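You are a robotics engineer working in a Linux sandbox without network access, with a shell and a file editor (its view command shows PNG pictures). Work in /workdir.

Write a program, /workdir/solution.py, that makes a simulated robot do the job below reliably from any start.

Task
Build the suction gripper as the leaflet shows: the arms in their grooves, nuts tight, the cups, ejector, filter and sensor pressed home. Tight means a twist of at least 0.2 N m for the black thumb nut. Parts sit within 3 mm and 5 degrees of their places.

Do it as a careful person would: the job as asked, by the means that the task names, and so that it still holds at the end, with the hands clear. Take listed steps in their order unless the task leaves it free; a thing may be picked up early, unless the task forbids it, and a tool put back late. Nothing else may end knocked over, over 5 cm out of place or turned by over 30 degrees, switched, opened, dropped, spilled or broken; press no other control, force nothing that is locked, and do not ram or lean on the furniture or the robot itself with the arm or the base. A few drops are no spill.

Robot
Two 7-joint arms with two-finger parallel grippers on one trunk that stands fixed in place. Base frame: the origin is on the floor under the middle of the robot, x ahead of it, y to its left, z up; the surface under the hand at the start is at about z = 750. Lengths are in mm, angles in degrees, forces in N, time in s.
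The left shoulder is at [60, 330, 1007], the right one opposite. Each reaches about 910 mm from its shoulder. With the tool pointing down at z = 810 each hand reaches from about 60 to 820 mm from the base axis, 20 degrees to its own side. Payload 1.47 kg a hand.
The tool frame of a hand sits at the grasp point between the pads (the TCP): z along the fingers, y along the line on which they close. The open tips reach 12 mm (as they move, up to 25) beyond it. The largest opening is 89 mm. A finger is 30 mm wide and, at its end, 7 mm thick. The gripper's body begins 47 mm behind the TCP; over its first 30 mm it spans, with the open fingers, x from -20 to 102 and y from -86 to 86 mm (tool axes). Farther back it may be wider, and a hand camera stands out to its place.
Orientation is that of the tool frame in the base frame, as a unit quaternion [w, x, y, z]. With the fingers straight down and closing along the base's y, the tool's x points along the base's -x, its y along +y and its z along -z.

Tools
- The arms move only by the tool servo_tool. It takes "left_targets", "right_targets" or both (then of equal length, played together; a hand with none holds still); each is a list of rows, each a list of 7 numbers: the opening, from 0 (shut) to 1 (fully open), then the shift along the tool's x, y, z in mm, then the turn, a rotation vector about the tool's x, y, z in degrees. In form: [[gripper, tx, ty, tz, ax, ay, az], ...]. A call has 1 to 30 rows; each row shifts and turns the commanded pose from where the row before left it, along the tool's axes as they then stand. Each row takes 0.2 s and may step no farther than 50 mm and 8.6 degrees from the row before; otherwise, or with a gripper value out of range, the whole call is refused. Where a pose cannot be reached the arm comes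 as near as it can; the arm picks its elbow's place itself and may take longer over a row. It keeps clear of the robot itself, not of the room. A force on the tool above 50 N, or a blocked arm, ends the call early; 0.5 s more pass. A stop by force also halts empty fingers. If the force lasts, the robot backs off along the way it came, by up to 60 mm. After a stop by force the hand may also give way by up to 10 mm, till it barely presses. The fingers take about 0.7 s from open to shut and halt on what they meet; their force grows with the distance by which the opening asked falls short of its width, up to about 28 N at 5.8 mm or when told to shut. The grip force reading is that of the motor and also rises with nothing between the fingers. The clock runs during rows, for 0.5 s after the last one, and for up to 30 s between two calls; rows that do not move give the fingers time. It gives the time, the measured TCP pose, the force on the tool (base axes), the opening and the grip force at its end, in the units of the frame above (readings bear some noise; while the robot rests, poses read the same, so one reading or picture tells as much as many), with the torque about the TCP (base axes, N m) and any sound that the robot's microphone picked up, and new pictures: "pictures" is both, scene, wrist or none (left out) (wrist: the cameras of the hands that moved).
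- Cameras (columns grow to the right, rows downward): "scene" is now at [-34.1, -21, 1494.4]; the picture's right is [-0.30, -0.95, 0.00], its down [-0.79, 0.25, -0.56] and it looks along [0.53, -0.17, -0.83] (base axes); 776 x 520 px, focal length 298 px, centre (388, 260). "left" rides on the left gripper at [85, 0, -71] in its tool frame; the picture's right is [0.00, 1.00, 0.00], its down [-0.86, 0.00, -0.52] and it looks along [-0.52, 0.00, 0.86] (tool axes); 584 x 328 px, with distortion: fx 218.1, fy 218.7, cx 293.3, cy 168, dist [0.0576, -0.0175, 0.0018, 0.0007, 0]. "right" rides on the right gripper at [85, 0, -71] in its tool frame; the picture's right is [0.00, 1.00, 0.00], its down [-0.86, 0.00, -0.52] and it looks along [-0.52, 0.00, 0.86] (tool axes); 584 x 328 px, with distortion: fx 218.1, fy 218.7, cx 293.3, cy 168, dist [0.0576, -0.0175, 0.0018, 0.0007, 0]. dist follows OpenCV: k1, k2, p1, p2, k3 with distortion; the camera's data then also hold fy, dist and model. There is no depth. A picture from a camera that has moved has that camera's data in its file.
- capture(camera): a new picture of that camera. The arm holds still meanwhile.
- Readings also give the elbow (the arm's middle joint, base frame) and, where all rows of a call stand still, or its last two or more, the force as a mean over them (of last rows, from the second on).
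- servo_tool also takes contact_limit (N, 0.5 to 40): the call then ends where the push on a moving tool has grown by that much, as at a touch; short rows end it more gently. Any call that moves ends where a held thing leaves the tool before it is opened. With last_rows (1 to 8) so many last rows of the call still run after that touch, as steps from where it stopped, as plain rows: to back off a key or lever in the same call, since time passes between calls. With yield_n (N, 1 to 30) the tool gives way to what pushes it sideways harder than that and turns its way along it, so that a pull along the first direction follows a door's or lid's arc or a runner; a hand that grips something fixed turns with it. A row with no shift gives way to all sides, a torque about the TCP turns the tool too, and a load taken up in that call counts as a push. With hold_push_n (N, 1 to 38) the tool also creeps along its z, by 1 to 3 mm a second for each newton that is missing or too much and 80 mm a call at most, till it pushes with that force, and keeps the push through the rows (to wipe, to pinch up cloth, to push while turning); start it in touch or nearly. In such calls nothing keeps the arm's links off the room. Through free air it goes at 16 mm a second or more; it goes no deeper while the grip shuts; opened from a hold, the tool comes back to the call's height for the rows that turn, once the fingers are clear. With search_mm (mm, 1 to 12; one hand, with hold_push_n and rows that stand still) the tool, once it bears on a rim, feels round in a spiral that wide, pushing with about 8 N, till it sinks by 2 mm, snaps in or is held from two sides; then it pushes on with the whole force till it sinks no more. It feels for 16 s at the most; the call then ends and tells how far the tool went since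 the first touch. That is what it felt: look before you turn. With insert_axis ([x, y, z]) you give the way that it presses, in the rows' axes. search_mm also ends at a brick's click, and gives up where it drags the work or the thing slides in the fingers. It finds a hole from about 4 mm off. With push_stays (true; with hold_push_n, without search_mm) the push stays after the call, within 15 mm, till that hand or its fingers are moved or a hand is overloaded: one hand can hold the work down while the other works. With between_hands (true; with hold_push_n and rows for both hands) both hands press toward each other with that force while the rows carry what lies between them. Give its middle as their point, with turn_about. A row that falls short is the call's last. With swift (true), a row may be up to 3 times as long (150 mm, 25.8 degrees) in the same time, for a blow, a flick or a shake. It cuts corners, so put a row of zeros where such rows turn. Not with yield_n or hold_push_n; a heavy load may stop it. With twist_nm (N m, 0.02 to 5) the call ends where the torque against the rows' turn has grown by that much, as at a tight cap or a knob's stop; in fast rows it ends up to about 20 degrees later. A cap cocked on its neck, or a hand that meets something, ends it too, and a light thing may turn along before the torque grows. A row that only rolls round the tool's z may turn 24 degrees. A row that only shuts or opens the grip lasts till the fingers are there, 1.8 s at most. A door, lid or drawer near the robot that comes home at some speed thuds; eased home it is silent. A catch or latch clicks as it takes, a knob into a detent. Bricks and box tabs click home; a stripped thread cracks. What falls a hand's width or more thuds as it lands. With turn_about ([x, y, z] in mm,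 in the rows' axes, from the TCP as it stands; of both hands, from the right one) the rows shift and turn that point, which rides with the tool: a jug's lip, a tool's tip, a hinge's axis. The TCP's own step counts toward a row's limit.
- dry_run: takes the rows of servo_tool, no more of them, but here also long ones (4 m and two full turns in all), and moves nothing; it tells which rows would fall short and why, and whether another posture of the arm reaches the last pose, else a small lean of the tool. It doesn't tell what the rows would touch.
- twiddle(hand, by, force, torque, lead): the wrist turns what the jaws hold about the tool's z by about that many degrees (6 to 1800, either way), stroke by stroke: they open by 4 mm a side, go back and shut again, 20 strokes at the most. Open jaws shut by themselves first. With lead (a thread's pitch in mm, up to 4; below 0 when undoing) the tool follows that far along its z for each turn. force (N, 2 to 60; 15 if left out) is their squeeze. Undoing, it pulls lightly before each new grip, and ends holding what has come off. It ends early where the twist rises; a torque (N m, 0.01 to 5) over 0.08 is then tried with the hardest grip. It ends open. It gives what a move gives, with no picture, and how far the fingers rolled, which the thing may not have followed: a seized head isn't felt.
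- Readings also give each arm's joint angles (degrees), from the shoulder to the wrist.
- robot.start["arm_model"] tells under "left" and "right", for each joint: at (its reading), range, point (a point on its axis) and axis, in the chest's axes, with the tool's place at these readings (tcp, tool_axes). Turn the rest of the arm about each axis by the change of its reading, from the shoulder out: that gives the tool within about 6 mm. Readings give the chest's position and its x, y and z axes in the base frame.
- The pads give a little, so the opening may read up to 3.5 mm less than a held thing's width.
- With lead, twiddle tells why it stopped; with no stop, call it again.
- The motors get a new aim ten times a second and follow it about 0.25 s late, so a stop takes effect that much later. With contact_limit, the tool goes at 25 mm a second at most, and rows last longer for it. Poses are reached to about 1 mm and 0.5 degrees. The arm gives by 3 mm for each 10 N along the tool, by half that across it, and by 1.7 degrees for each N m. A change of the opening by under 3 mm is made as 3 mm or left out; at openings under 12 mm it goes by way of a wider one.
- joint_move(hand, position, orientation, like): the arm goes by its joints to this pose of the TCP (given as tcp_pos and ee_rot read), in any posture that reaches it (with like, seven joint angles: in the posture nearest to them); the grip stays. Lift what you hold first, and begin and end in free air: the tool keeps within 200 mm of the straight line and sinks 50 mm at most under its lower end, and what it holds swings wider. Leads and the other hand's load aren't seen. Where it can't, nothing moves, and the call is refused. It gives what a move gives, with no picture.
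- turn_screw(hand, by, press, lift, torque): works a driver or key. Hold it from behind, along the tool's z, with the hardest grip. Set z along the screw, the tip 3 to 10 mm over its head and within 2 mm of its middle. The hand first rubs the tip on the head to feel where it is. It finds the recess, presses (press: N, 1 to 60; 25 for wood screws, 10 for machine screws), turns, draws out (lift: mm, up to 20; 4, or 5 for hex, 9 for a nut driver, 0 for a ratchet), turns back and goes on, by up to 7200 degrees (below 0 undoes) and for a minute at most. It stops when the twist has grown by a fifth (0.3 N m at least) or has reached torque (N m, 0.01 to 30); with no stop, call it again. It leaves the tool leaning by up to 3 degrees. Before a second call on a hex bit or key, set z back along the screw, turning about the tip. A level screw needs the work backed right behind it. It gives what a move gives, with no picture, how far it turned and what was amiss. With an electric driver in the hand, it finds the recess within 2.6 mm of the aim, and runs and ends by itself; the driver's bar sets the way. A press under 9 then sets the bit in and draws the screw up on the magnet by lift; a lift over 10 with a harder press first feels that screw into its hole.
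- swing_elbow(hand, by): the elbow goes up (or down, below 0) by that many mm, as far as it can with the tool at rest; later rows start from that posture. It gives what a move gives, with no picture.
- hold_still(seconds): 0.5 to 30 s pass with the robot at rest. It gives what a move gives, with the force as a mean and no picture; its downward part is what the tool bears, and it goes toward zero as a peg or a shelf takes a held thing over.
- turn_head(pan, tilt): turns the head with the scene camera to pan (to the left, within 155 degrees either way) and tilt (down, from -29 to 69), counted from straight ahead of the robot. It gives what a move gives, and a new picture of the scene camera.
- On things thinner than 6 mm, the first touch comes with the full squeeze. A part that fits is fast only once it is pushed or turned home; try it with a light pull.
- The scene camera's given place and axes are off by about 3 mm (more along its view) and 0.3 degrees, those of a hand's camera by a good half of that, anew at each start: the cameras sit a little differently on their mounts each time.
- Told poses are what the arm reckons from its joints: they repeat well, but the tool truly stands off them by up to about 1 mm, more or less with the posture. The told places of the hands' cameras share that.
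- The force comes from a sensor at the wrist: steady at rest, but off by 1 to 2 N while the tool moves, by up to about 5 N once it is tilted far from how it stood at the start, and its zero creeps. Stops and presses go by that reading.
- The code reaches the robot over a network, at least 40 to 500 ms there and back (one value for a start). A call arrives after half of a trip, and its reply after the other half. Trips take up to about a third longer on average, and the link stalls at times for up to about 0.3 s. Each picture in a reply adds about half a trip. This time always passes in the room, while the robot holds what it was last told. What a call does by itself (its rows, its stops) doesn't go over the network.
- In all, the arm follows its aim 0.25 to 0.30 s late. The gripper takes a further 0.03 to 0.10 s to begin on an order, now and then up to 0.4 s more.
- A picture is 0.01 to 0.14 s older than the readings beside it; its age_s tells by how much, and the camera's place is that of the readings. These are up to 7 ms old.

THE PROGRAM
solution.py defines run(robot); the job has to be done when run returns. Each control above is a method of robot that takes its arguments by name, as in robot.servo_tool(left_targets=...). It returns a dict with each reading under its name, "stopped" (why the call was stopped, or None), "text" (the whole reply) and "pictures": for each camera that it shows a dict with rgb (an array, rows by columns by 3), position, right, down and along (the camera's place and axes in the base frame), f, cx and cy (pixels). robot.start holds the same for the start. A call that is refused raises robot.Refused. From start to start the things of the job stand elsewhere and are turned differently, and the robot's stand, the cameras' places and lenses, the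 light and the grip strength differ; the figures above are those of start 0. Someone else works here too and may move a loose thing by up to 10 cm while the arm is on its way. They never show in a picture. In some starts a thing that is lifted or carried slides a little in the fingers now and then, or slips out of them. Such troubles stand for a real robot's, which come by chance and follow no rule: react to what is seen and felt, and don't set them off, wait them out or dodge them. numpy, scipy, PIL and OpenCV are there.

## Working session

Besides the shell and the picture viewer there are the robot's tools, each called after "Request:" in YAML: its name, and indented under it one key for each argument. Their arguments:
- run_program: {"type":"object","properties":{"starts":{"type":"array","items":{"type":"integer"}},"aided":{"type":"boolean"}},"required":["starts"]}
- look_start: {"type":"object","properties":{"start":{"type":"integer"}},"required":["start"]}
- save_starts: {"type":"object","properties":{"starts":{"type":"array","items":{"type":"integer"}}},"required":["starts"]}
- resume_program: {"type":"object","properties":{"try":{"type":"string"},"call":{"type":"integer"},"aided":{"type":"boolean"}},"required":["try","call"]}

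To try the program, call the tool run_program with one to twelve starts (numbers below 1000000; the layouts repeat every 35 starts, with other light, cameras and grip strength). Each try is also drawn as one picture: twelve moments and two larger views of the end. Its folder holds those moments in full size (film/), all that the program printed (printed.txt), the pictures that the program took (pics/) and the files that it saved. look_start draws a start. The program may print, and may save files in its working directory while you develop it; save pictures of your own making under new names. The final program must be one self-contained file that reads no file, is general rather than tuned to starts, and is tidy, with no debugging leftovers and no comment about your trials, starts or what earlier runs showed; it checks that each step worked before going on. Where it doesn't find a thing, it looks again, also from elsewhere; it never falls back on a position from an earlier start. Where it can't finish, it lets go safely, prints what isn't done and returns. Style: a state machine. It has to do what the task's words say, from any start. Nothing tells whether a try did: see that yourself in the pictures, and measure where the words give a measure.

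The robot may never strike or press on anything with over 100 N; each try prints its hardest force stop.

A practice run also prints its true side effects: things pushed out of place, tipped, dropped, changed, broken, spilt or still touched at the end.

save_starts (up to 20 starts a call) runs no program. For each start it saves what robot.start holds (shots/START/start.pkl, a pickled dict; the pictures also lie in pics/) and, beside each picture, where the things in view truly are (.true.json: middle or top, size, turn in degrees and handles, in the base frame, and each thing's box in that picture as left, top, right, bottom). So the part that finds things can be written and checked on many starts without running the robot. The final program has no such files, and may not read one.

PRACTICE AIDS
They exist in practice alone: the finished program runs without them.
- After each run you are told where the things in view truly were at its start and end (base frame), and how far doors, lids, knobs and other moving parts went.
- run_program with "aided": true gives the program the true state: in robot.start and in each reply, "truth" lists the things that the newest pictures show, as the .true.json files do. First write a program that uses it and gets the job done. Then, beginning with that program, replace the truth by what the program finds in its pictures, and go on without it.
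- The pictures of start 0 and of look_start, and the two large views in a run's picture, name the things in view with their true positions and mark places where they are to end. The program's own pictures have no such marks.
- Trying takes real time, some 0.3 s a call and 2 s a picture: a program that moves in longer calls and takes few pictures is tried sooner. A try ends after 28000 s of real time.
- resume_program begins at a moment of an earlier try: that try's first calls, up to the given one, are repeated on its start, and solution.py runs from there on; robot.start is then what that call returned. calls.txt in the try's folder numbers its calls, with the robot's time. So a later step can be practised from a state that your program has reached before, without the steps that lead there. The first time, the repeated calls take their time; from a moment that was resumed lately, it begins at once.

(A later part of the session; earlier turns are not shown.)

```bash
cd /workdir && cat src/f_plan.py
```

```text
# ---------------------------------------------------------------- planning

TIP = 25.0          # how far the fingers reach beyond the TCP when they hold a part
HOVER = 55.0        # from how far off a grasp is looked at
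STOPOVER = 10.0     # the cost of setting a part down for a new grip


def thinned(points, spacing):
    return points[np.unique(np.round(points / spacing), axis=0, return_index=True)[1]]


@functools.lru_cache(maxsize=None)
def gripper_points(width):
    """Points on the fingertips, on the rest of the gripper, and on the wrist."""
    tips = jaws(width).skin(5.5)
    rest = np.r_[jaws(width).skin(12), PALM.skin(16)]
    wrist = grid((-100, -50, 0, 50, 100), (-30, 30), (-200, -250))
    return thinned(tips[tips[:, 2] > -15], 3), thinned(rest[rest[:, 2] < -8], 9), wrist


class Room:
    """What the gripper has to keep clear of: with a margin or, snugly, with hardly any and brushing the cloth."""

    def __init__(self, world, without, more=()):
        self.reliefs = {snug: [world.relief(without, snug).plus(more).widened(by) for by in margins]
                        for snug, margins in ((False, (4, 10, 30)), (True, (2, 6, 26)))}

    def gaps(self, tools, width, snug, least, target=()):
        """How far the gripper is above things at each pose; it isn't worked out in full under least.
        The target counts for the fingertips alone, without a margin round it."""
        reliefs = [self.reliefs[snug][0].plus(target), *self.reliefs[snug][1:]]
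        gaps = np.full(len(tools), np.inf)
        for relief, points, spare in zip(reliefs, gripper_points(round(width)), (0, 3, 20)):
            todo = np.flatnonzero(gaps >= least)
            for batch in np.array_split(todo, len(todo) // 400 + 1):
                gaps[batch] = np.minimum(gaps[batch], relief.gaps(tools[batch](points)).min(-1) - spare)
        return gaps


@dataclass
class Hold:
    """A way for a hand to hold a part at some pose."""
    cost: float
    side: str
    tool: Pose
    grip: Pose              # the tool in the part's frame
    joints: np.ndarray
    opening: float

    @property
    def hover(self):
        return self.tool.shifted(HOVER * way_out(self.tool))


def way_out(tool):
    """The steepest way along which a part slides out from between the pads."""
    return unit(across(Z, tool.rot[..., 1]))


@dataclass
class Grips:
    """Poses of the tool in a part's frame, with their costs. The jaws open round the part unless they press on it."""
    kind: Kind
    tools: Pose
    costs: np.ndarray
    pressing: bool = False

    @property
    def span(self):
        return 0 if self.pressing else 2 * self.kind.solid.high[1]

    @property
    def shut(self):
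        return self.kind.squashed or self.span

    def spun(self, pose):
        """The poses that look like this one, as the part is alike all round or from both ends."""
        spins = np.arange(0, 360, 180 if self.kind.is_arm else 15)
        if not self.kind.is_arm and 50 < angle(pose.axis, Z) < 130:
            pose = tumbled(self.kind, guess_of(self.kind, pose))
            spins = grid((0, 180), (0, -6, 6, -13, 13, -22, 22, -32, 32)).sum(1)
        return pose @ Pose(spin(2, spins))

    def holds(self, room, pose, least, sides=tuple(SHOULDER), bias=None):
        """For each side, the best hold with each grip on a part at this pose, as one Hold of arrays.
        least is the gap that the fingers should keep over things."""
        tools = Pose.stack([self.spun(pose)[:, None] @ self.tools])
        lean, roll = angle(tools.axis, -Z), abs(90 - angle(tools.rot[..., 1], Z))
        costs = np.where((lean < 61.5) & (roll < 36), (lean / 40) ** 2 + (roll / 15) ** 2, np.inf)
        costs += np.resize(self.costs, len(tools))
        todo = np.flatnonzero(np.isfinite(costs))
        _, samples, groups = np.unique(np.round(np.c_[tools.rot[todo].reshape(-1, 9) * 20, tools.pos[todo] / 50]),
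                                       axis=0, return_index=True, return_inverse=True)
        reach = {side: np.full(len(tools), np.inf) for side in sides}
        for side in sides:
            nearer = tools[todo[samples]].shifted(5 * unit(SHOULDER[side] - pose.pos))
            reach[side][todo] = best_posture(side, nearer, HOVER)[1][groups.ravel()]
        todo = np.flatnonzero(np.isfinite(np.min(list(reach.values()), 0)))
        openings = np.zeros(len(tools))
        tight, openings[todo] = self._tightness(room, pose, tools[todo], least)
        costs[todo] += tight
        found, count = {}, len(self.tools)
        for side in sides:
            own = np.where(np.isfinite(reach[side]), costs, np.inf) + (bias(side, tools) if bias else 0)
            best = (own + reach[side]).reshape(-1, count).argmin(0) * count + np.arange(count)
            joints, total, todo = np.zeros((count, 7)), own[best], np.isfinite(own[best])
            joints[todo], awkward = best_posture(side, tools[best[todo]], HOVER)
            total[todo] += awkward
            found[side] = Hold(total, side, tools[best], self.tools, joints, openings[best])
        return found

    def _tightness(self, room, pose, tools, least):
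        """The cost of how near to things the gripper comes at each pose, and the opening to come with."""
        costs, openings = np.full(len(tools), np.inf), np.zeros(len(tools))
        target, out, floor = [(self.kind.solid, pose)], way_out(tools), least - 1.7
        shut = room.gaps(tools, self.shut, True, floor)
        for more, snug, dearer in (22, False, 0), (11, False, 2.5), (7, True, 7):
            opening = self.span and self.span + more
            todo = np.flatnonzero((shut >= floor) & (costs > dearer))
            gaps = np.minimum(shut[todo], room.gaps(tools[todo], opening, snug, floor, target))
            for off in 15, 45:
                swept = (out[todo, 2] < 0.99) & (gaps >= floor)
                on_way = tools[todo[swept]].shifted(off * out[todo[swept]])
                gaps[swept] = np.minimum(gaps[swept], room.gaps(on_way, opening, snug, floor, target))
            cost = dearer + 0.4 * np.maximum(least + 2.5 - gaps, 0) + 2.5 * np.maximum(least - gaps, 0)
            better = (gaps >= floor) & (cost < costs[todo])
            costs[todo[better]], openings[todo[better]] = cost[better], opening
        return costs, openings


def best_hold(holds, extra=None):
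    """The cheapest of the holds, counting extra for each side and grip; None if there is none."""
    totals = {side: hold.cost + (extra[side] if extra else 0) for side, hold in holds.items()}
    side = min(totals, key=lambda side: totals[side].min())
    hold, i = holds[side], totals[side].argmin()
    if np.isfinite(totals[side][i]):
        return Hold(totals[side][i], side, hold.tool[i], hold.grip[i], hold.joints[i], hold.opening[i])


def pinch(kind, tool):
    """Shuts the pads on a part from a pose in its frame: gives the centred pose and what it costs to carry
    the part so, or None if the pads would have no sure hold."""
    skin = kind.solid.skin(1.5)
    points = tool.inverse()(skin)
    x, y, z = points.T
    inset = np.min([15 - abs(x), TIP - z, z - TIP + 36, FULL_OPENING / 2 - abs(y)], 0)
    crest = (skin[:, 2] <= 14) | (abs(skin[:, 1]) < 0.1) if kind.is_arm else abs(skin[:, 0]) < 0.1
    patches, reaches, depth = [], [], np.inf
    for side in y, -y:
        reaches.append(min(side[inset > -3.5].max(initial=-99), kind.squashed / 2 or 99))
        touching = crest & (inset > 2) & (side > reaches[-1] - (0.4 if kind.is_arm else 1))
        patches.append(points[touching][:, ::2])
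        depth = min(depth, inset[touching].max(initial=0))
    if not depth or sum(reaches) > 2 * kind.solid.high[1] + 8 or ((z < -40) & (abs(y) < 60) & (x > -45) & (x < 115)).any():
        return None
    centres = np.array([patch.mean(0) for patch in patches])
    skew = norm(centres[0] - centres[1]) / sum(reaches)
    if not 0 <= skew < 0.5:
        return None
    centre, shift = centres.mean(0), (reaches[0] - reaches[1]) / 2
    extent = min(3.5 * norm(patch.std(0)) for patch in patches)
    lever = norm(tool.inverse()(kind.solid.middle) - vec(centre[0], shift, centre[1]))
    cost = 10 / (2 + extent) + 8 / depth + (lever / 30) ** 2 + (centre[0] / 10) ** 2 + 6 * skew
    return tool @ Pose(pos=shift * Y), cost


def aimed(rots, anchor, places):
    """Tool poses with each rotation that bring the anchor to each of the places (x, depth) on the pads."""
    spots = np.c_[places[:, 0], np.zeros(len(places)), TIP - places[:, 1]]
    return Pose.stack([Pose(rots, anchor)[:, None] @ Pose(pos=-spots)])


@functools.lru_cache(maxsize=None)
def carrying_grips(kind):
    height = kind.tips + 6
    if kind.is_arm:
        lean, roll = grid(np.arange(-45, 46, 15), np.arange(-45, 46, 15)).T
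        tools = [aimed(spin(1, 180 + lean) @ spin(0, roll), vec(x, 0, height), grid([0], np.arange(0, 16, 3)))
                 for x in (0, -35, 35)]
        yaw, lean = grid((-90, 90), np.arange(-105, 106, 15)).T
        tools.append(aimed(spin(2, yaw) @ spin(1, 180 + lean), vec(kind.reach, 0, 29),
                           grid(np.arange(-12, 13, 4), np.arange(-3, 16, 2))))
    else:
        places = grid(np.arange(-15, 16, 5), np.arange(-12, 22, 3))
        places[:, 1] += places[:, 0] / 5 % 3
        tools = [aimed(spin(1, 180 + np.arange(-165, 181, 15)), height * Z, places)]
    tools, costs = zip(*filter(None, (pinch(kind, tool) for tool in Pose.stack(tools))))
    return Grips(kind, Pose.stack(tools), np.array(costs))


def turning_grips():
    """Grips with the tool's axis on a nut's."""
    leans = vec(0, -1.5, 1.5, -3, 3, -5, 5)
    return Grips(NUT, aimed(spin(1, 180 + leans), 13 * Z, grid([0], [8])), leans ** 2)


def pressing_grips(kind):
    """Poses of the shut fingertips a little above a fitting."""
    leans = np.arange(-24, 25, 6)
    return Grips(kind, aimed(spin(1, 180 + leans), kind.solid.high[2] * Z, grid([0], [-9])), (leans / 8) ** 2, pressing=True)


def mounting_cost(kind, grips):
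    """How ill the grips suit putting a part into its slot."""
    tips = grips(TIP * Z)[..., 2]
    off = grips.inverse()((kind.tips + 6) * Z)
    return ((angle(grips.axis, -Z) / kind.lean) ** 2 + ((90 - angle(grips.rot[..., 1], Z)) / 6) ** 2
            + ((tips - kind.tips) / 6) ** 2 + (off[..., 0] / 12) ** 2 + (off[..., 1] / 6) ** 2)


@dataclass(eq=False)
class Stop:
    """A place to let a part go: a slot, or a free spot where it then comes to rest."""
    pose: Pose
    rest: Pose
    slot: Slot = None
    cost: float = 0.0       # of all that remains to be done from there


class Route:
    """The cheapest way to get a part into a slot, with stops for new grips where they pay; or, with no slot,
    to get it out of the way. Further stops are only weighed while the way is dear without them."""

    def __init__(self, world, part, slot, bias):
        self.world, self.part, self.slot, self.bias = world, part, slot, bias
        self.grips = carrying_grips(part.kind)
        self.room = Room(world, [part])
        self.stops, self.stages = [], 0
        self.onward = {side: np.full(len(self.grips.tools), np.inf) for side in SHOULDER}

    def free_spot(self):
        """A place on the bare table before the board with room round it."""
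        relief, table = self.world.relief([self.part]), self.world.board.pos[2] - BOARD_THICKNESS
        spots = grid(np.arange(320, 471, 10), np.arange(-350, 351, 10), [table])
        size = norm(self.part.kind.solid.high - self.part.kind.solid.low) / 2
        worth = -0.1 * norm(spots - vec(420, 0 if self.slot else -300, table))
        for over, margin, weight in (1, 15, 4), (BOARD_THICKNESS + 1, 70, 1):
            room = cv2.distanceTransform((relief.heights < table + over).view(np.uint8), cv2.DIST_L2, 5) * Relief.CELL
            worth += weight * np.minimum(room.ravel()[relief.cells(spots)], size + margin)
        return spots[worth.argmax()]

    def rests(self, upright):
        """Yields, for each way to leave the part standing or lying, the stops that end in it."""
        kind, world, spot = self.part.kind, self.world, self.free_spot()

        def resting(yaw, tilt, drop=0):
            pose = tumbled(kind, np.r_[spot, yaw, (0, tilt) if kind.is_arm else (tilt, 0)])
            return pose.shifted((spot[2] + drop - pose(kind.solid.skin(1.5))[:, 2].min()) * Z)

        if upright and kind in FITTINGS:
            taken = [other.pose.pos for other in world.parts]
            for socket in world.sockets:
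                if norm(taken - world.seat(socket).pos).min() > 25:
                    yield [Stop(world.seat(socket), world.seat(socket), socket)]
        elif upright:
            for yaw in (0, 90) if kind.is_arm else (0,):
                yield [Stop(resting(yaw, tilt, abs(tilt) / 8), resting(yaw, 0), cost=(tilt / 15) ** 2)
                       for tilt in ((0, -12, 12, -24, 24) if kind.is_arm else (0,))]
        elif not kind.is_arm:
            tilt = max(rest for rest in kind.rests if rest < 180)
            for yaw in range(30, 360, 60):
                yield [Stop(resting(yaw, tilt + more), resting(yaw, tilt), cost=more / 6) for more in (0, 12)]

    def deepen(self):
        """Weighs the next stops: the slot itself, then standing rests, then lying ones."""
        self.stages += 1
        stops = []
        if self.stages == 1 and self.slot:
            stops = [Stop(self.world.seat(self.slot), self.world.seat(self.slot), self.slot)]
        for group in self.rests(self.stages == 2) if self.stages > 1 else ():
            cost = 3.0 * self.stages
            if self.slot:
                again = best_hold(self.grips.holds(self.room, group[0].rest, 2.2), self.onward)
                cost = STOPOVER + again.cost if again else np.inf
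            for stop in group if np.isfinite(cost) else ():
                stop.cost += cost
                stops.append(stop)
        for stop in stops:
            for side, hold in self.placings(stop, self.grips.tools, 1).items():
                self.onward[side] = np.minimum(self.onward[side], hold.cost)
        self.stops += stops

    def placings(self, stop, tools, least, sides=tuple(SHOULDER)):
        kind = self.part.kind
        costs = stop.cost + (mounting_cost(kind, tools) if stop.slot else np.zeros(len(tools)))
        return Grips(kind, tools, costs).holds(self.room, stop.pose, least, sides, self.bias)

    def enough(self, hold):
        return self.stages == 3 or hold and hold.cost < 6 + (STOPOVER + 5) * self.stages

    def pick(self):
        """The best hold on the part as it lies, or None."""
        holds = self.grips.holds(Room(self.world, [self.part]), self.part.pose, 2.2, bias=self.bias)
        while best_hold(holds) and not self.enough(best_hold(holds, self.onward)):
            self.deepen()
        return best_hold(holds, self.onward)

    def place(self, side, grip):
        """The best stop for the part as a hand now holds it, and the hold there; None if there is none."""
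        options = []
        while True:
            options += [(stop, best_hold(self.placings(stop, grip[None], 0, [side])))
                        for stop in self.stops[len(options):]]
            best = min((option for option in options if option[1]), key=lambda option: option[1].cost, default=None)
            if self.enough(best and best[1]):
                return best
            self.deepen()


def will_be_shadowed(world, part):
    """Whether the part will be hard to get at once those before it are mounted."""
    last = max(number for number, slot in enumerate(world.slots) if slot.kind is part.kind)
    ghosts = [(slot.kind.solid, world.seat(slot)) for slot in world.slots[:last] if not slot.part]
    if min((norm(across(pose(solid.skin(5)) - part.middle, Z)).min() for solid, pose in ghosts), default=999) > 110:
        return False
    now, later = (best_hold(carrying_grips(part.kind).holds(Room(world, world.loose(), things), part.pose, 2.2))
                  for things in ([], ghosts))
    return bool(now) and (not later or later.cost > now.cost + 5)


def lies_on(upper, lower):
    def overhang(one, other):
        points = one.pose(one.kind.solid.skin(3))
        gaps = Relief.level(0).plus([other.thing]).gaps(points)
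        return ((gaps > -1) & (gaps < 60)).sum()

    return norm(upper.middle - lower.middle) < 180 and overhang(upper, lower) > max(10, overhang(lower, upper))


def errands(world, slot):
    """Yields what may be done next toward filling a slot, the most fitting first: (part, the slot) to mount
    a part, or (part, None) to put one aside."""
    loose = sorted(world.loose(), key=lambda part: -part.middle[1])
    for part in loose:
        part.stays_free = part.stays_free or not will_be_shadowed(world, part)
        if not part.stays_free:
            yield part, slot if part.kind is slot.kind else None
    wanted = [part for part in loose if part.kind is slot.kind]
    for part in wanted:
        burdens = [other for other in loose if other is not part and lies_on(other, part)]
        for other in burdens:
            yield other, slot if other.kind is slot.kind else None
        yield part, slot
    for part in wanted:
        distances = {other: norm(other.pose(other.kind.solid.skin(5)) - part.middle).min() for other in loose}
        yield from ((other, None) for other in sorted(loose, key=distances.get) if distances[other] < 90)


class Pilot:
    """Takes the hands through free air; the idle one waits at its side."""
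    LIFTS = grid((0, 60), (0,), (60, 130, 200))

    def __init__(self, world, hands):
        self.world, self.hands = world, hands

    @staticmethod
    def outward(hand):
        return vec(1, 1 if hand.side == 'left' else -1, 1)

    def park(self, hand):
        pose = Pose(spin(2, 180 + 40 * self.outward(hand)[1]) @ DOWN, vec(300, 560, 1080) * self.outward(hand))
        if norm(hand.pose.pos - pose.pos) > 20:
            self.fly(hand, pose, best_posture(hand.side, pose[None])[0][0])

    def travel(self, hand, goal, like, load=None):
        for other in self.hands.values():
            if other is not hand:
                self.park(other)
        self.fly(hand, goal, like, load)

    def lifted(self, hand, pose, like):
        """Postures with the tool above a pose, some of them drawn toward the shoulder."""
        back = unit(across(SHOULDER[hand.side] - pose.pos, Z))
        return list(postures_near(hand.side, pose.shifted(self.LIFTS[:, :1] * back + self.LIFTS[:, 2:] * Z), like))

    def fly(self, hand, goal, like, load=None):
        """Goes to goal by the cheapest of some ways over postures above its two ends and one high up."""
        end = postures_near(hand.side, goal[None], like)
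        if not len(end):
            raise Mishap(f'the {hand.side} hand can not reach its aim')
        home = Pose(spin(2, 180) @ DOWN, vec(400, 220, 1100) * self.outward(hand))
        layers = [[hand.joints], self.lifted(hand, hand.pose, hand.joints), list(best_posture(hand.side, home[None])[0]),
                  self.lifted(hand, goal, end[0]), list(end)]
        relief = self.world.relief([load])
        reliefs = relief.widened(4), relief.widened(24)
        points = thinned(np.vstack(gripper_points(round(hand.width))), 10)
        if load:
            points = np.r_[points, thinned((hand.pose.inverse() @ load.pose)(load.kind.solid.skin(5)), 7)]
        ways = [(0.0, layers[0])]
        for layer in layers[1:]:
            ways += [min(((cost + self.leg_cost(hand, way[-1], joints, points, reliefs), way + [joints])
                          for cost, way in ways), key=lambda pair: pair[0]) for joints in layer]
        cost, way = ways[-1]
        if not np.isfinite(cost):
            raise Mishap(f'the {hand.side} hand has no free way to its aim')
        for joints in way[1:]:
            hand.swing(forward(hand.side, joints)[0], joints)

    @staticmethod
    def leg_cost(hand, start, end, points, reliefs):
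        """The cost of a move by the joints: inf if it would touch things or stray too far."""
        change = abs(end - start).max()
        tools = forward(hand.side, np.linspace(start, end, int(min(change, 60)) + 4))[0]
        line = tools.pos[-1] - tools.pos[0]
        along = np.clip(dot(tools.pos - tools.pos[0], line) / max(dot(line, line), 1), 0, 1)
        strays = norm(tools.pos - tools.pos[0] - along[:, None] * line).max()
        if strays > 180 or tools.pos[:, 2].min() < tools.pos[(0, -1), 2].min() - 42:
            return np.inf
        points = tools(points)
        close, wide = (relief.gaps(points).min(-1) for relief in reliefs)
        if close.min() < min(10, close[0] - 1, close[-1] - 1):
            return np.inf
        steps = norm(np.diff(points[:, ::20], axis=0)).max(-1)
        return 1 + change / 60 + np.clip(1 - wide[1:] / 30, 0, 1) @ steps / 20
```

```bash
cd /workdir && cat src/e_world.py
```

```text
# ---------------------------------------------------------------- the world as it is known

class Relief:
    """The heights of things over the table, in square cells."""
    CELL, CORNER, SHAPE = 2.0, vec(100, -1000), (520, 1000)

    def __init__(self, heights):
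        self.heights = heights

    @classmethod
    def level(cls, height):
        return cls(np.full(cls.SHAPE, height, np.float32))

    def cells(self, points):
        rows, columns = (np.clip(((points[..., i] - self.CORNER[i]) / self.CELL).astype(np.int32), 0, self.SHAPE[i] - 1)
                         for i in (0, 1))
        return rows * self.SHAPE[1] + columns

    def plus(self, things):
        heights = self.heights.copy()
        for solid, pose in things:
            points = pose(solid.skin(1.4))
            np.maximum.at(heights.ravel(), self.cells(points), points[:, 2].astype(np.float32))
        return Relief(heights)

    def widened(self, by):
        size = 2 * round(abs(by) / self.CELL) + 1
        shape = cv2.getStructuringElement(cv2.MORPH_ELLIPSE if size < 22 else cv2.MORPH_RECT, (size, size))
        return Relief((cv2.dilate if by > 0 else cv2.erode)(self.heights, shape))

    def gaps(self, points):
        """How far each point is above the relief."""
        return points[..., 2] - self.heights.ravel()[self.cells(points)]


class Chart:
    """What several views show on level planes, in the cells of a frame, and where shapes fit it."""
    CELL = 4.0

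    def __init__(self, patches, frame, xs, ys):
        self.patches, self.frame, self.corner = patches, frame, vec(xs[0], ys[0])
        xs, ys = np.arange(*xs, self.CELL), np.arange(*ys, self.CELL)
        self.points = grid(xs, ys, [0]).reshape(len(xs), len(ys), 3)

    def layer(self, height, image_of):
        total, weight = np.zeros(self.points.shape[:2]), np.full(self.points.shape[:2], 0.15)
        for patch in self.patches:
            pixels, depths = patch.view.project(self.frame(self.points + height * Z))
            seen = patch.view.frames(pixels) & (depths > 20) & (patch.look_up(patch.nearest, pixels) > depths - 25)
            worth = seen * (300 / np.maximum(depths, 200)) ** 2
            total += worth * patch.view.sample(image_of(patch), (pixels - patch.low) / patch.step)
            weight += worth
        return (total / weight).astype(np.float32)

    def evidence(self, height, material):
        return self.layer(height, lambda patch: patch.evidence(material))

    def places(self, shapes, yaws, apart=20):
        """Yields (score, pose) for the best places of a figure, the best first. shapes pairs layers with the
        rectangles (x0, x1, y0, y1, weight) that should lie on them."""
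        best, turned = np.full(self.points.shape[:2], -np.inf), np.zeros(self.points.shape[:2])
        half = max(np.hypot(np.abs(box[:2]).max(), np.abs(box[2:4]).max()) for _, boxes in shapes for box in boxes)
        line = np.arange(-(half // self.CELL), half // self.CELL + 1) * self.CELL
        for yaw in yaws:
            x, y, _ = (grid(line, line, [0]) @ spin(2, yaw)).T
            score = 0
            for layer, boxes in shapes:
                masks = [(x >= x0) & (x <= x1) & (y >= y0) & (y <= y1) for x0, x1, y0, y1, _ in boxes]
                kernel = sum(mask * box[4] / max(mask.sum(), 1) for mask, box in zip(masks, boxes))
                score = score + cv2.filter2D(layer, -1, kernel.reshape(len(line), -1), borderType=cv2.BORDER_CONSTANT)
            turned[score > best] = yaw
            best = np.maximum(best, score)
        while True:
            cell = np.unravel_index(best.argmax(), best.shape)
            yield best[cell], self.frame @ Pose(spin(2, turned[cell]), self.points[cell])
            best[norm(self.points - self.points[cell]) < apart] = -np.inf


@dataclass(eq=False)
class Part:
    """A part whose place is known, with the views that have shown it there."""
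    kind: Kind
    pose: Pose
    views: list = field(default_factory=list)
    slot: object = None
    stays_free: bool = False

    @property
    def middle(self):
        return self.pose(self.kind.solid.middle)

    @property
    def thing(self):
        return self.kind.solid, self.pose


@dataclass(eq=False)
class Slot:
    """A place for a part on the body, or on the arm in another slot."""
    name: str
    kind: Kind
    seat: Pose
    entry: float            # how far above its seat the part first meets the stud, nipple or port
    slack: float            # how far above its seat it comes to rest unless it is pressed or turned
    carrier: object = None
    part: Part = None
    place: Pose = None      # where the part was seen, in the body's frame
    fast: bool = False      # whether the part has been felt or heard to be home
    done: bool = False


def leaflet_slots():
    """The slots in the order in which the leaflet fills them."""
    sides = ('left', 'right', 'middle')
    arms = [Slot(f'{side} arm', kind, Pose(pos=(0, y, 67)), 27, 0)
            for side, kind, y in zip(sides, (LONG_ARM, LONG_ARM, SHORT_ARM), STUDS)]
    nuts = [Slot(f'{side} nut', NUT, Pose(pos=(0, y, 81)), 13, 5.3) for side, y in zip(sides, STUDS)]
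    cups = [Slot(f'{end} cup of the {arm.name}', kind, Pose(pos=(sign * arm.kind.reach, 0, 35.7)), 9.3, 7.5, arm)
            for arm, kind in zip(arms, (BLUE_CUP, BLUE_CUP, ORANGE_CUP)) for end, sign in (('far', 1), ('near', -1))]
    fittings = [Slot(kind.name, kind, Pose(pos=(x, y, 67.4)), 10, 4.4) for kind, (x, y) in zip(FITTINGS, PORTS)]
    return arms + nuts + cups + fittings


def tumbled(kind, guesses):
    """Poses from rows of the part's middle, yaw, pitch and roll."""
    rot = spin(2, guesses[..., 3]) @ spin(1, guesses[..., 4]) @ spin(0, guesses[..., 5])
    return Pose(rot, guesses[..., :3] - rot @ kind.solid.middle)


def guess_of(kind, pose):
    middle = pose(kind.solid.middle)
    if kind.is_arm:
        return np.r_[middle, Rotation.from_matrix(np.array(pose.rot)).as_euler('ZYX', degrees=True)]
    return np.r_[middle, bearing(pose.axis), angle(pose.axis, Z), 0]


def at_rest(kind, guesses):
    """The guesses, each turned to the nearest way in which the part can lie on a level surface."""
    free, level = (5, 4) if kind.is_arm else (4, 5)
    rests = np.r_[kind.rests, np.negative(kind.rests)]
    guesses = guesses.copy()
    guesses[:, free] = rests[abs(guesses[:, free, None] - rests).argmin(1)]
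    guesses[:, level] = 0
    return guesses


def bulk_of(kind):
    """The middle of what has the part's own colour."""
    return kind.solid.bounds[kind.solid.material == kind.colour].mean((0, 2))


def all_ways(kind, place):
    """Guesses for the ways in which a part may lie with its bulk at a place."""
    if kind.is_arm:
        ways = grid([bearing(place.rot[:, 0])], [0], (0, 0, 0, 20, -20, 40, -40, 55, -55, 90, -90, 90, -90))
    else:
        ways = np.r_[grid([0, 90, 180], [0, 180], [0]), grid(np.arange(0, 360, 60), [30], [0]),
                     grid(np.arange(0, 360, 24), [rest for rest in kind.rests if 0 < rest < 180], [0])]
    guesses = np.c_[np.tile(place.pos, (len(ways), 1)), ways]
    guesses[:, :3] += tumbled(kind, guesses).rot @ (kind.solid.middle - bulk_of(kind))
    return guesses


def evolve(scores_of, guesses, scale, rounds, tidy=None):
    """The best row that is bred from the guesses. Each round keeps some rows and gives each a brood, shifted and
    turned at random by so much."""
    random = np.random.default_rng(0)
    best, scores = guesses, np.zeros(len(guesses))
    for keep, brood, shift, twist in rounds:
        best = best[np.argsort(-scores, kind='stable')[:keep]]
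        rows = np.repeat(best, brood, 0)
        child = np.arange(len(rows)) % brood > 0
        noise = random.normal(size=rows.shape) * (random.random(rows.shape) < 0.65)
        rows += noise * scale * np.repeat((shift, twist), 3) * child[:, None]
        if tidy:
            tidy(rows, child[:, None] & (random.random((len(rows), 2)) < (0.45, 0.65)))
        scores = scores_of(rows).reshape(len(best), brood)
        best, scores = rows.reshape(len(best), brood, 6)[np.arange(len(best)), scores.argmax(1)], scores.max(1)
    return best[scores.argmax()]


def quality_of(witnesses, pose):
    """The mean evidence for a pose: about 2 where a part is there, under 0.5 where it isn't."""
    evidence, area = np.sum([witness.judge(pose) for witness in witnesses], 0)
    return evidence / max(area, 150)


class World:
    """Where the board, the body and the parts are, as the pictures have shown."""
    WIDE = ((48, 7, 5.0, 10), (16, 18, 4.0, 10), (9, 26, 2.8, 7), (5, 40, 2.0, 5), (3, 50, 1.3, 3.5),
            (2, 60, 0.8, 2.2), (1, 80, 0.5, 1.4), (1, 80, 0.3, 1.0))
    NARROW = ((999, 1, 0, 0), (12, 16, 3, 3), (6, 24, 2, 2), (3, 36, 1.2, 1.2), (2, 40, 0.7, 0.7), (1, 60, 0.4, 0.4), (1, 60, 0.2, 0.2))
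    WORK_AREA = (-420, 270), (-540, 540)
    THERE = 0.6

    def __init__(self):
        self.board = self.body = self.leaflet = self.floor = None
        self.bench = self.firm_bench = Relief.level(TABLE_TOP + 130)
        self.body_lost = False
        self.parts, self.slots = [], leaflet_slots()
        self.sockets = [Slot('socket', None, Pose(pos=(-90, y, 3)), 9, 0) for y in SOCKETS]

    def seat(self, slot):
        if slot in self.sockets:
            return self.board @ slot.seat
        if slot.carrier:
            return self.body @ (slot.carrier.place if slot.carrier.part else slot.carrier.seat) @ slot.seat
        return self.body @ slot.seat

    def mounted(self):
        return [slot for slot in self.slots if slot.part]

    def loose(self, kind=None):
        return [part for part in self.parts if part.slot not in self.slots and kind in (None, part.kind)]

    def missing(self, kind):
        return kind.count - sum(part.kind is kind for part in self.parts)

    def put(self, part, pose, slot=None):
        """Notes that a part is at this pose now, in a slot or in none."""
        if part.slot and part.slot is not slot:
            part.slot.part, part.slot.fast, part.slot.done = None, False, False
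        part.pose, part.slot = pose, slot
        if slot:
            slot.part, slot.place = part, self.body.inverse() @ pose

    def forget(self, part):
        self.put(part, part.pose)
        self.parts.remove(part)

    def move_body(self, pose):
        self.body = pose
        for slot in self.mounted():
            slot.part.pose = pose @ slot.place

    def things(self, without=()):
        """The known things as (solid, pose); without names parts, or the solids of the board or the body."""
        fixed = [(SURROUNDINGS, self.board), (KIT_BOARD, self.board), (LEAFLET, self.leaflet), (BODY, self.body)]
        return ([thing for thing in fixed if thing[1] is not None and thing[0] not in without]
                + [part.thing for part in self.parts if part not in without])

    def relief(self, without=(), firm=False):
        return (self.firm_bench if firm else self.bench).plus(self.things([SURROUNDINGS, KIT_BOARD, LEAFLET, *without]))

    @staticmethod
    def bareness(patch):
        """1 where the table's blue shows, -1 elsewhere."""
        return np.clip((patch.features[2] - patch.features[1] - 0.2) * 10, -1, 1)

    def find_board(self, views):
        """Looks for the board as a rectangle with bare table round it."""
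        chart = Chart([Patch(view, [], step=2) for view in views], Pose(pos=(0, 0, TABLE_TOP + BOARD_THICKNESS)),
                      (200, 1000), (-750, 750))
        x0, x1, y0, y1 = PANEL[:4]
        rims = [(x0, x0 + 20, y0, y1, -1), (x0 - 20, x0, y0, y1, 1), (x1 - 20, x1, y0, y1, -1), (x1, x1 + 20, y0, y1, 1),
                (x0, x1, y0, y0 + 20, -1), (x0, x1, y0 - 20, y0, 1), (x0, x1, y1 - 20, y1, -1), (x0, x1, y1, y1 + 20, 1)]
        score, pose = next(chart.places([(chart.layer(0, self.bareness), rims)], np.arange(-20, 21, 2)))
        if score > 1.3:
            self.board = self.body = pose
        return score > 1.3

    def find_leaflet(self, views):
        """Looks behind the board for the leaflet's foot."""
        chart = Chart([Patch(view, self.things([LEAFLET]), step=2) for view in views], self.board, (130, 330), (-400, 400))
        foot = [(0, 16, -205, 205, -3), (-16, 0, -205, 205, 3), (0, 16, 215, 240, 1), (0, 16, -240, -215, 1),
                (0, 16, 180, 205, -1), (0, 16, -205, -180, -1)]
        _, pose = next(chart.places([(chart.layer(-BOARD_THICKNESS, self.bareness), foot)], np.arange(-10, 11)))
        fit = Fit([(LEAFLET, LEAFLET_LEAN)], pose.shifted(-BOARD_THICKNESS * Z), (4, 4, 0.01, 0.01, 0.01, 1), chart.patches)
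        self.leaflet = fit.solved().pose @ LEAFLET_LEAN

    def body_fit(self, views, shift, twist):
        arms = [slot for slot in self.mounted() if slot.kind.is_arm]
        rest = self.things([BODY] + [slot.part for slot in arms])
        level = Pose(self.board.rot @ spin(2, bearing(self.board.rot.T @ self.body.rot[:, 0])),
                     vec(*self.body.pos[:2], self.board.pos[2]))
        return Fit([(BODY, Pose())] + [(slot.kind.solid, slot.place) for slot in arms], level,
                   (shift, shift, 0.6, 0.1, 0.1, twist), [Patch(view, rest, step=2) for view in views])

    def follow_body(self, views):
        """Corrects the body's pose, if the views show it near there."""
        fit = self.body_fit(views, 2, 0.7).solved((7, 5, 3, 2, 2))
        if fit.support > 0.4:
            self.move_body(fit.pose)
        return fit.support > 0.4

    def follow_board(self, views):
        patches = [Patch(view, self.things([KIT_BOARD]), step=2) for view in views]
        self.board = Fit([(KIT_BOARD, Pose())], self.board, (1.2, 1.2, 0.3, 0.02, 0.02, 0.05), patches).solved().pose

    def follow_arm(self, slot, views):
        """Corrects how a mounted arm lies in its groove."""
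        patches = [Patch(view, self.things([slot.part]), step=2) for view in views]
        fit = Fit([(slot.kind.solid, Pose())], slot.part.pose, (0.4, 0.4, 0.2, 0.2, 0.15, 1), patches).solved()
        if fit.support > 0.4:
            self.put(slot.part, fit.pose, slot)

    def follow_part(self, slot, views):
        """Corrects the pose of the part in a slot, if the views show it there."""
        part, seat = slot.part, self.seat(slot)
        self.put(part, seat, slot)
        heights = np.unique([0, slot.slack, slot.entry / 2, slot.entry])
        if slot.kind.is_arm:
            guesses, spread = grid([0], [0], np.r_[heights, 5], [0], (0, -5, 5), (0, -5, 5)), vec(0.6, 0.6, 1, 1, 1, 2)
        else:
            guesses, spread = grid([0], [0], heights, (0, -10, 10), (0, -10, 10), [0]), vec(0.5, 0.5, 3, 3, 3, 0.01)
        pose, quality = self.trace(part, views, seat, spread, guesses)
        self.put(part, pose, slot)
        return quality > self.THERE

    def misfit(self, slot):
        """How far the part in a slot is shifted and turned from its seat."""
        off = self.seat(slot).inverse() @ slot.part.pose
        return off.pos, norm(turn_of(off.rot)) if slot.kind.is_arm else angle(off.axis, Z)

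    def find_body(self, views):
        """Looks for the body all over the board."""
        rest = self.things([BODY] + [slot.part for slot in self.mounted()])
        chart = Chart([Patch(view, rest, step=2) for view in views], self.board, (-300, 260), (-350, 350))
        shapes = [(chart.evidence(67, SILVER), [(-16, 16, -130, 130, 2)]),
                  (chart.evidence(12, PLATE), [(30, 62, -86, 86, 1), (-50, -30, -86, 86, 1)]),
                  (chart.evidence(67, BLOCK), [(22, 40, 44, 68, 0.5), (-40, -22, 44, 68, 0.5)])]
        before = self.body
        self.move_body(next(chart.places(shapes, np.arange(-45, 46, 3)))[1])
        fit = self.body_fit(views, 5, 2).solved((5, 4, 3, 2))
        self.move_body(fit.pose if fit.support > 0.4 else before)
        return fit.support > 0.4

    def map_bench(self, views):
        """Finds the board, the body and the leaflet exactly, and how the cameras truly sit on the hands."""
        if not self.find_board(views):
            return False
        for view in views + views:
            view.balance(self.things())
        rest = self.things([KIT_BOARD])
        board = Fit([(KIT_BOARD, Pose())], self.board, (5, 5, 0.4, 0.03, 0.03, 1.5),
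                    [Patch(view, rest, step=2) for view in views])
        self.board = board.solved((8, 6, 4, 3)).pose
        if not self.find_body(views):
            return False
        body = self.body_fit(views, 5, 2)
        cameras, jaw_fits = {}, []
        for hand in dict.fromkeys(view.hand for view in views):
            cameras[hand] = Fit([], CAMERA_MOUNT, (1.2, 1.2, 2.2, 0.2, 0.2, 0.2))
            patches = [Patch(view, self.things(), step=2, jaws_hide=False) for view in views if view.hand is hand]
            jaw_fits.append(Fit([(fingers(patches[0].view.width), Pose())], Pose(), (0.2, 0.1, 0.2, 0.01, 0.01, 0.01),
                                patches[:3], carried=True))
        fit_edges([board, body, *jaw_fits], (8, 6, 4, 3, 2, 2), cameras)
        self.board, self.body = board.pose, body.pose
        self.find_leaflet(views)
        self.lay_out()
        return board.support > 0.35 and body.support > 0.35

    def lay_out(self):
        """Works out the heights of what parts can lie on, of all that stands still, and of that without the cloth's fringe."""
        table = Relief.level(self.board.pos[2] - BOARD_THICKNESS)
        self.floor = table.plus([(Solid([PANEL, *RESTS]), self.board)])
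        cloths = table.plus([(Solid(SURROUNDINGS.boxes[1:], SURROUNDINGS.cones), self.board)])
        self.bench, self.firm_bench = (relief.plus([(KIT_BOARD, self.board), (LEAFLET, self.leaflet)])
                                       for relief in (cloths, cloths.widened(-18)))
        Solid.skin.cache_clear()

    def best_views(self, views, point, count):
        """The views that show a point largest and with least in its way."""
        worth = []
        for view in views:
            pixels, depths = view.project(point + grid((-9, 9), (-9, 9), (0, 9)))
            seen = view.frames(pixels, 3) & (depths > 40)
            for solid, pose in (jaws(round(view.width)), view.tool), (BODY, self.body):
                seen &= solid.cast(pose, view.camera.pos, view.rays(pixels))[0] > depths - 15
            worth.append(seen.mean() ** 2 / depths.mean() ** 2 if seen.mean() > 0.4 else 0)
        return [views[i] for i in np.argsort(worth)[::-1][:count] if worth[i]]

    def witnesses(self, kind, poses, margin, views, part=None):
        around, things = poses(kind.solid.hull(margin)).reshape(-1, 3), self.things([part])
        return [Witness(view, things, kind.solid, around, 2200 if kind.is_arm else 1100) for view in views]

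    def settle(self, kind, guesses, views, part=None, rounds=WIDE):
        """The pose near the guesses at which a loose part best accounts for the views, and its quality."""
        witnesses = self.witnesses(kind, tumbled(kind, guesses), 2 * rounds[0][2] + 2, views, part)
        underside = kind.solid.skin(5)
        on_top = guesses[:, 2].mean() > self.board.pos[2] + 42
        floor = self.relief([part]) if on_top else self.floor.plus([(Solid(BODY.boxes[:1]), self.body)])

        def gaps_of(rows):
            return floor.gaps(tumbled(kind, rows)(underside)).min(-1)

        def tidy(rows, chosen):
            rested, dropped = chosen.T
            rows[rested] = at_rest(kind, rows[rested])
            rows[dropped, 2] -= gaps_of(rows[dropped])

        def scores_of(rows):
            total = sum(witness.judge(tumbled(kind, rows))[0] for witness in witnesses)
            askew = np.minimum(norm(at_rest(kind, rows) - rows) / 5, 1) ** 2
            gaps = gaps_of(rows)
            buried = np.maximum(-gaps - 1, 0) + np.maximum(-self.bench.gaps(rows[:, :3]), 0)
            return total - abs(total) * (0.03 * askew + 0.02 * np.log1p((gaps / 1.5) ** 2) + 0.02 * buried)

        scale = vec(1, 1, 0.7, 0.25, 0.2, 1.5) if kind.is_arm else vec(1, 1, 0.7, 1.3, 0.8, 0)
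        pose = tumbled(kind, evolve(scores_of, guesses, scale, rounds, tidy))
        return pose, quality_of(witnesses, pose)

    def trace(self, part, views, frame, spread, guesses, shape=Pose()):
        """Follows a part that is held or mounted: its pose after a move along the axes of frame, of about the
        size of spread, and the pose's quality. shape deforms the part where it stands."""
        kind, local = part.kind, frame.inverse() @ part.pose
        witnesses = self.witnesses(kind, shape @ part.pose, 4 + abs(guesses[:, :3]).max(), views, part)

        def poses_of(rows):
            return frame @ Pose(turn(rows[..., 3:]), rows[..., :3]) @ local

        def scores_of(rows):
            total = sum(witness.judge(shape @ poses_of(rows))[0] for witness in witnesses)
            return total - abs(total) * 0.01 * np.log1p((rows / spread) ** 2).sum(-1)

        row = evolve(scores_of, guesses, np.minimum(spread, (1, 1, 1, 2, 2, 2)), self.NARROW)
        pose, things = poses_of(row), self.things([part])
        patches = [Patch(view, things, pose(kind.solid.hull(8))) for view in views]
        fit = Fit([(kind.solid, pose.inverse() @ shape @ pose)], part.pose, np.maximum(spread, abs(row) / 2), patches, frame)
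        fit.moved = row.copy()
        return fit.solved((2.5, 2, 2)).pose, quality_of(witnesses, shape @ pose)

    def refresh(self, part, view):
        """Corrects a loose part's pose from a close view, if that shows it near there."""
        kind = part.kind
        bulk = Pose(part.pose.rot, part.pose(bulk_of(kind)))
        known = np.tile(guess_of(kind, part.pose), (6, 1))
        pose, quality = self.settle(kind, np.r_[known, all_ways(kind, bulk)], [view], part)
        if quality < self.THERE:
            return False
        stayed = norm(pose(bulk_of(kind)) - bulk.pos) < 6 and part.views
        part.views = [view] + (part.views[:3] if stayed else [])
        if stayed:
            pose, _ = self.settle(kind, np.r_[known[:3], np.tile(guess_of(kind, pose), (3, 1))], part.views, part, self.WIDE[3:])
        self.put(part, pose, part.slot if norm(pose.pos - part.pose.pos) < 6 else None)
        return True

    def weed(self, views):
        """Forgets the loose parts that the views show not to be at their places."""
        for part in self.loose():
            chosen = self.best_views(views, part.middle, 2)
            if chosen and quality_of(self.witnesses(part.kind, part.pose, 2, chosen, part), part.pose) < -0.5:
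                self.forget(part)

    def detect(self, views, height=10):
        """Looks in the views, at about this height over the board, for the parts whose places aren't known."""
        chart = Chart([Patch(view, self.things(), step=2) for view in views], self.board, *self.WORK_AREA)
        for kind in filter(self.missing, KINDS):
            if kind.is_arm:
                layer = np.maximum(chart.evidence(height - 6, kind.colour), chart.evidence(height + 7, kind.colour))
                half = kind.solid.high[0]
                figure = [(-half, half, -7, 7, 1), (-half, half, 18, 26, -0.15), (-half, half, -26, -18, -0.15)]
                places = chart.places([(layer, figure)], np.arange(0, 180, 4), apart=25)
            else:
                places = chart.places([(chart.evidence(height, kind.colour), [(-9, 9, -9, 9, 1)])], [0])
            found = []
            for score, place in itertools.islice(places, self.missing(kind) + 14):
                if score < (0.1 if self.missing(kind) > 0 else 0.6):
                    break
                place = place.shifted((height + 2) * Z)
                taken = [norm(part.pose(part.kind.solid.skin(5)) - place.pos).min() for part in self.parts]
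                chosen = self.best_views(views, place.pos, 4)
                if min(taken, default=99) < 9 or not chosen or self.bench.gaps(place.pos) < -12:
                    continue
                pose, quality = self.settle(kind, all_ways(kind, place), chosen)
                if quality > self.THERE:
                    found.append((quality, Part(kind, pose, chosen)))
                    self.parts.append(found[-1][1])
            for _, part in sorted(found, key=lambda pair: pair[0])[:max(0, -self.missing(kind))]:
                self.parts.remove(part)
```

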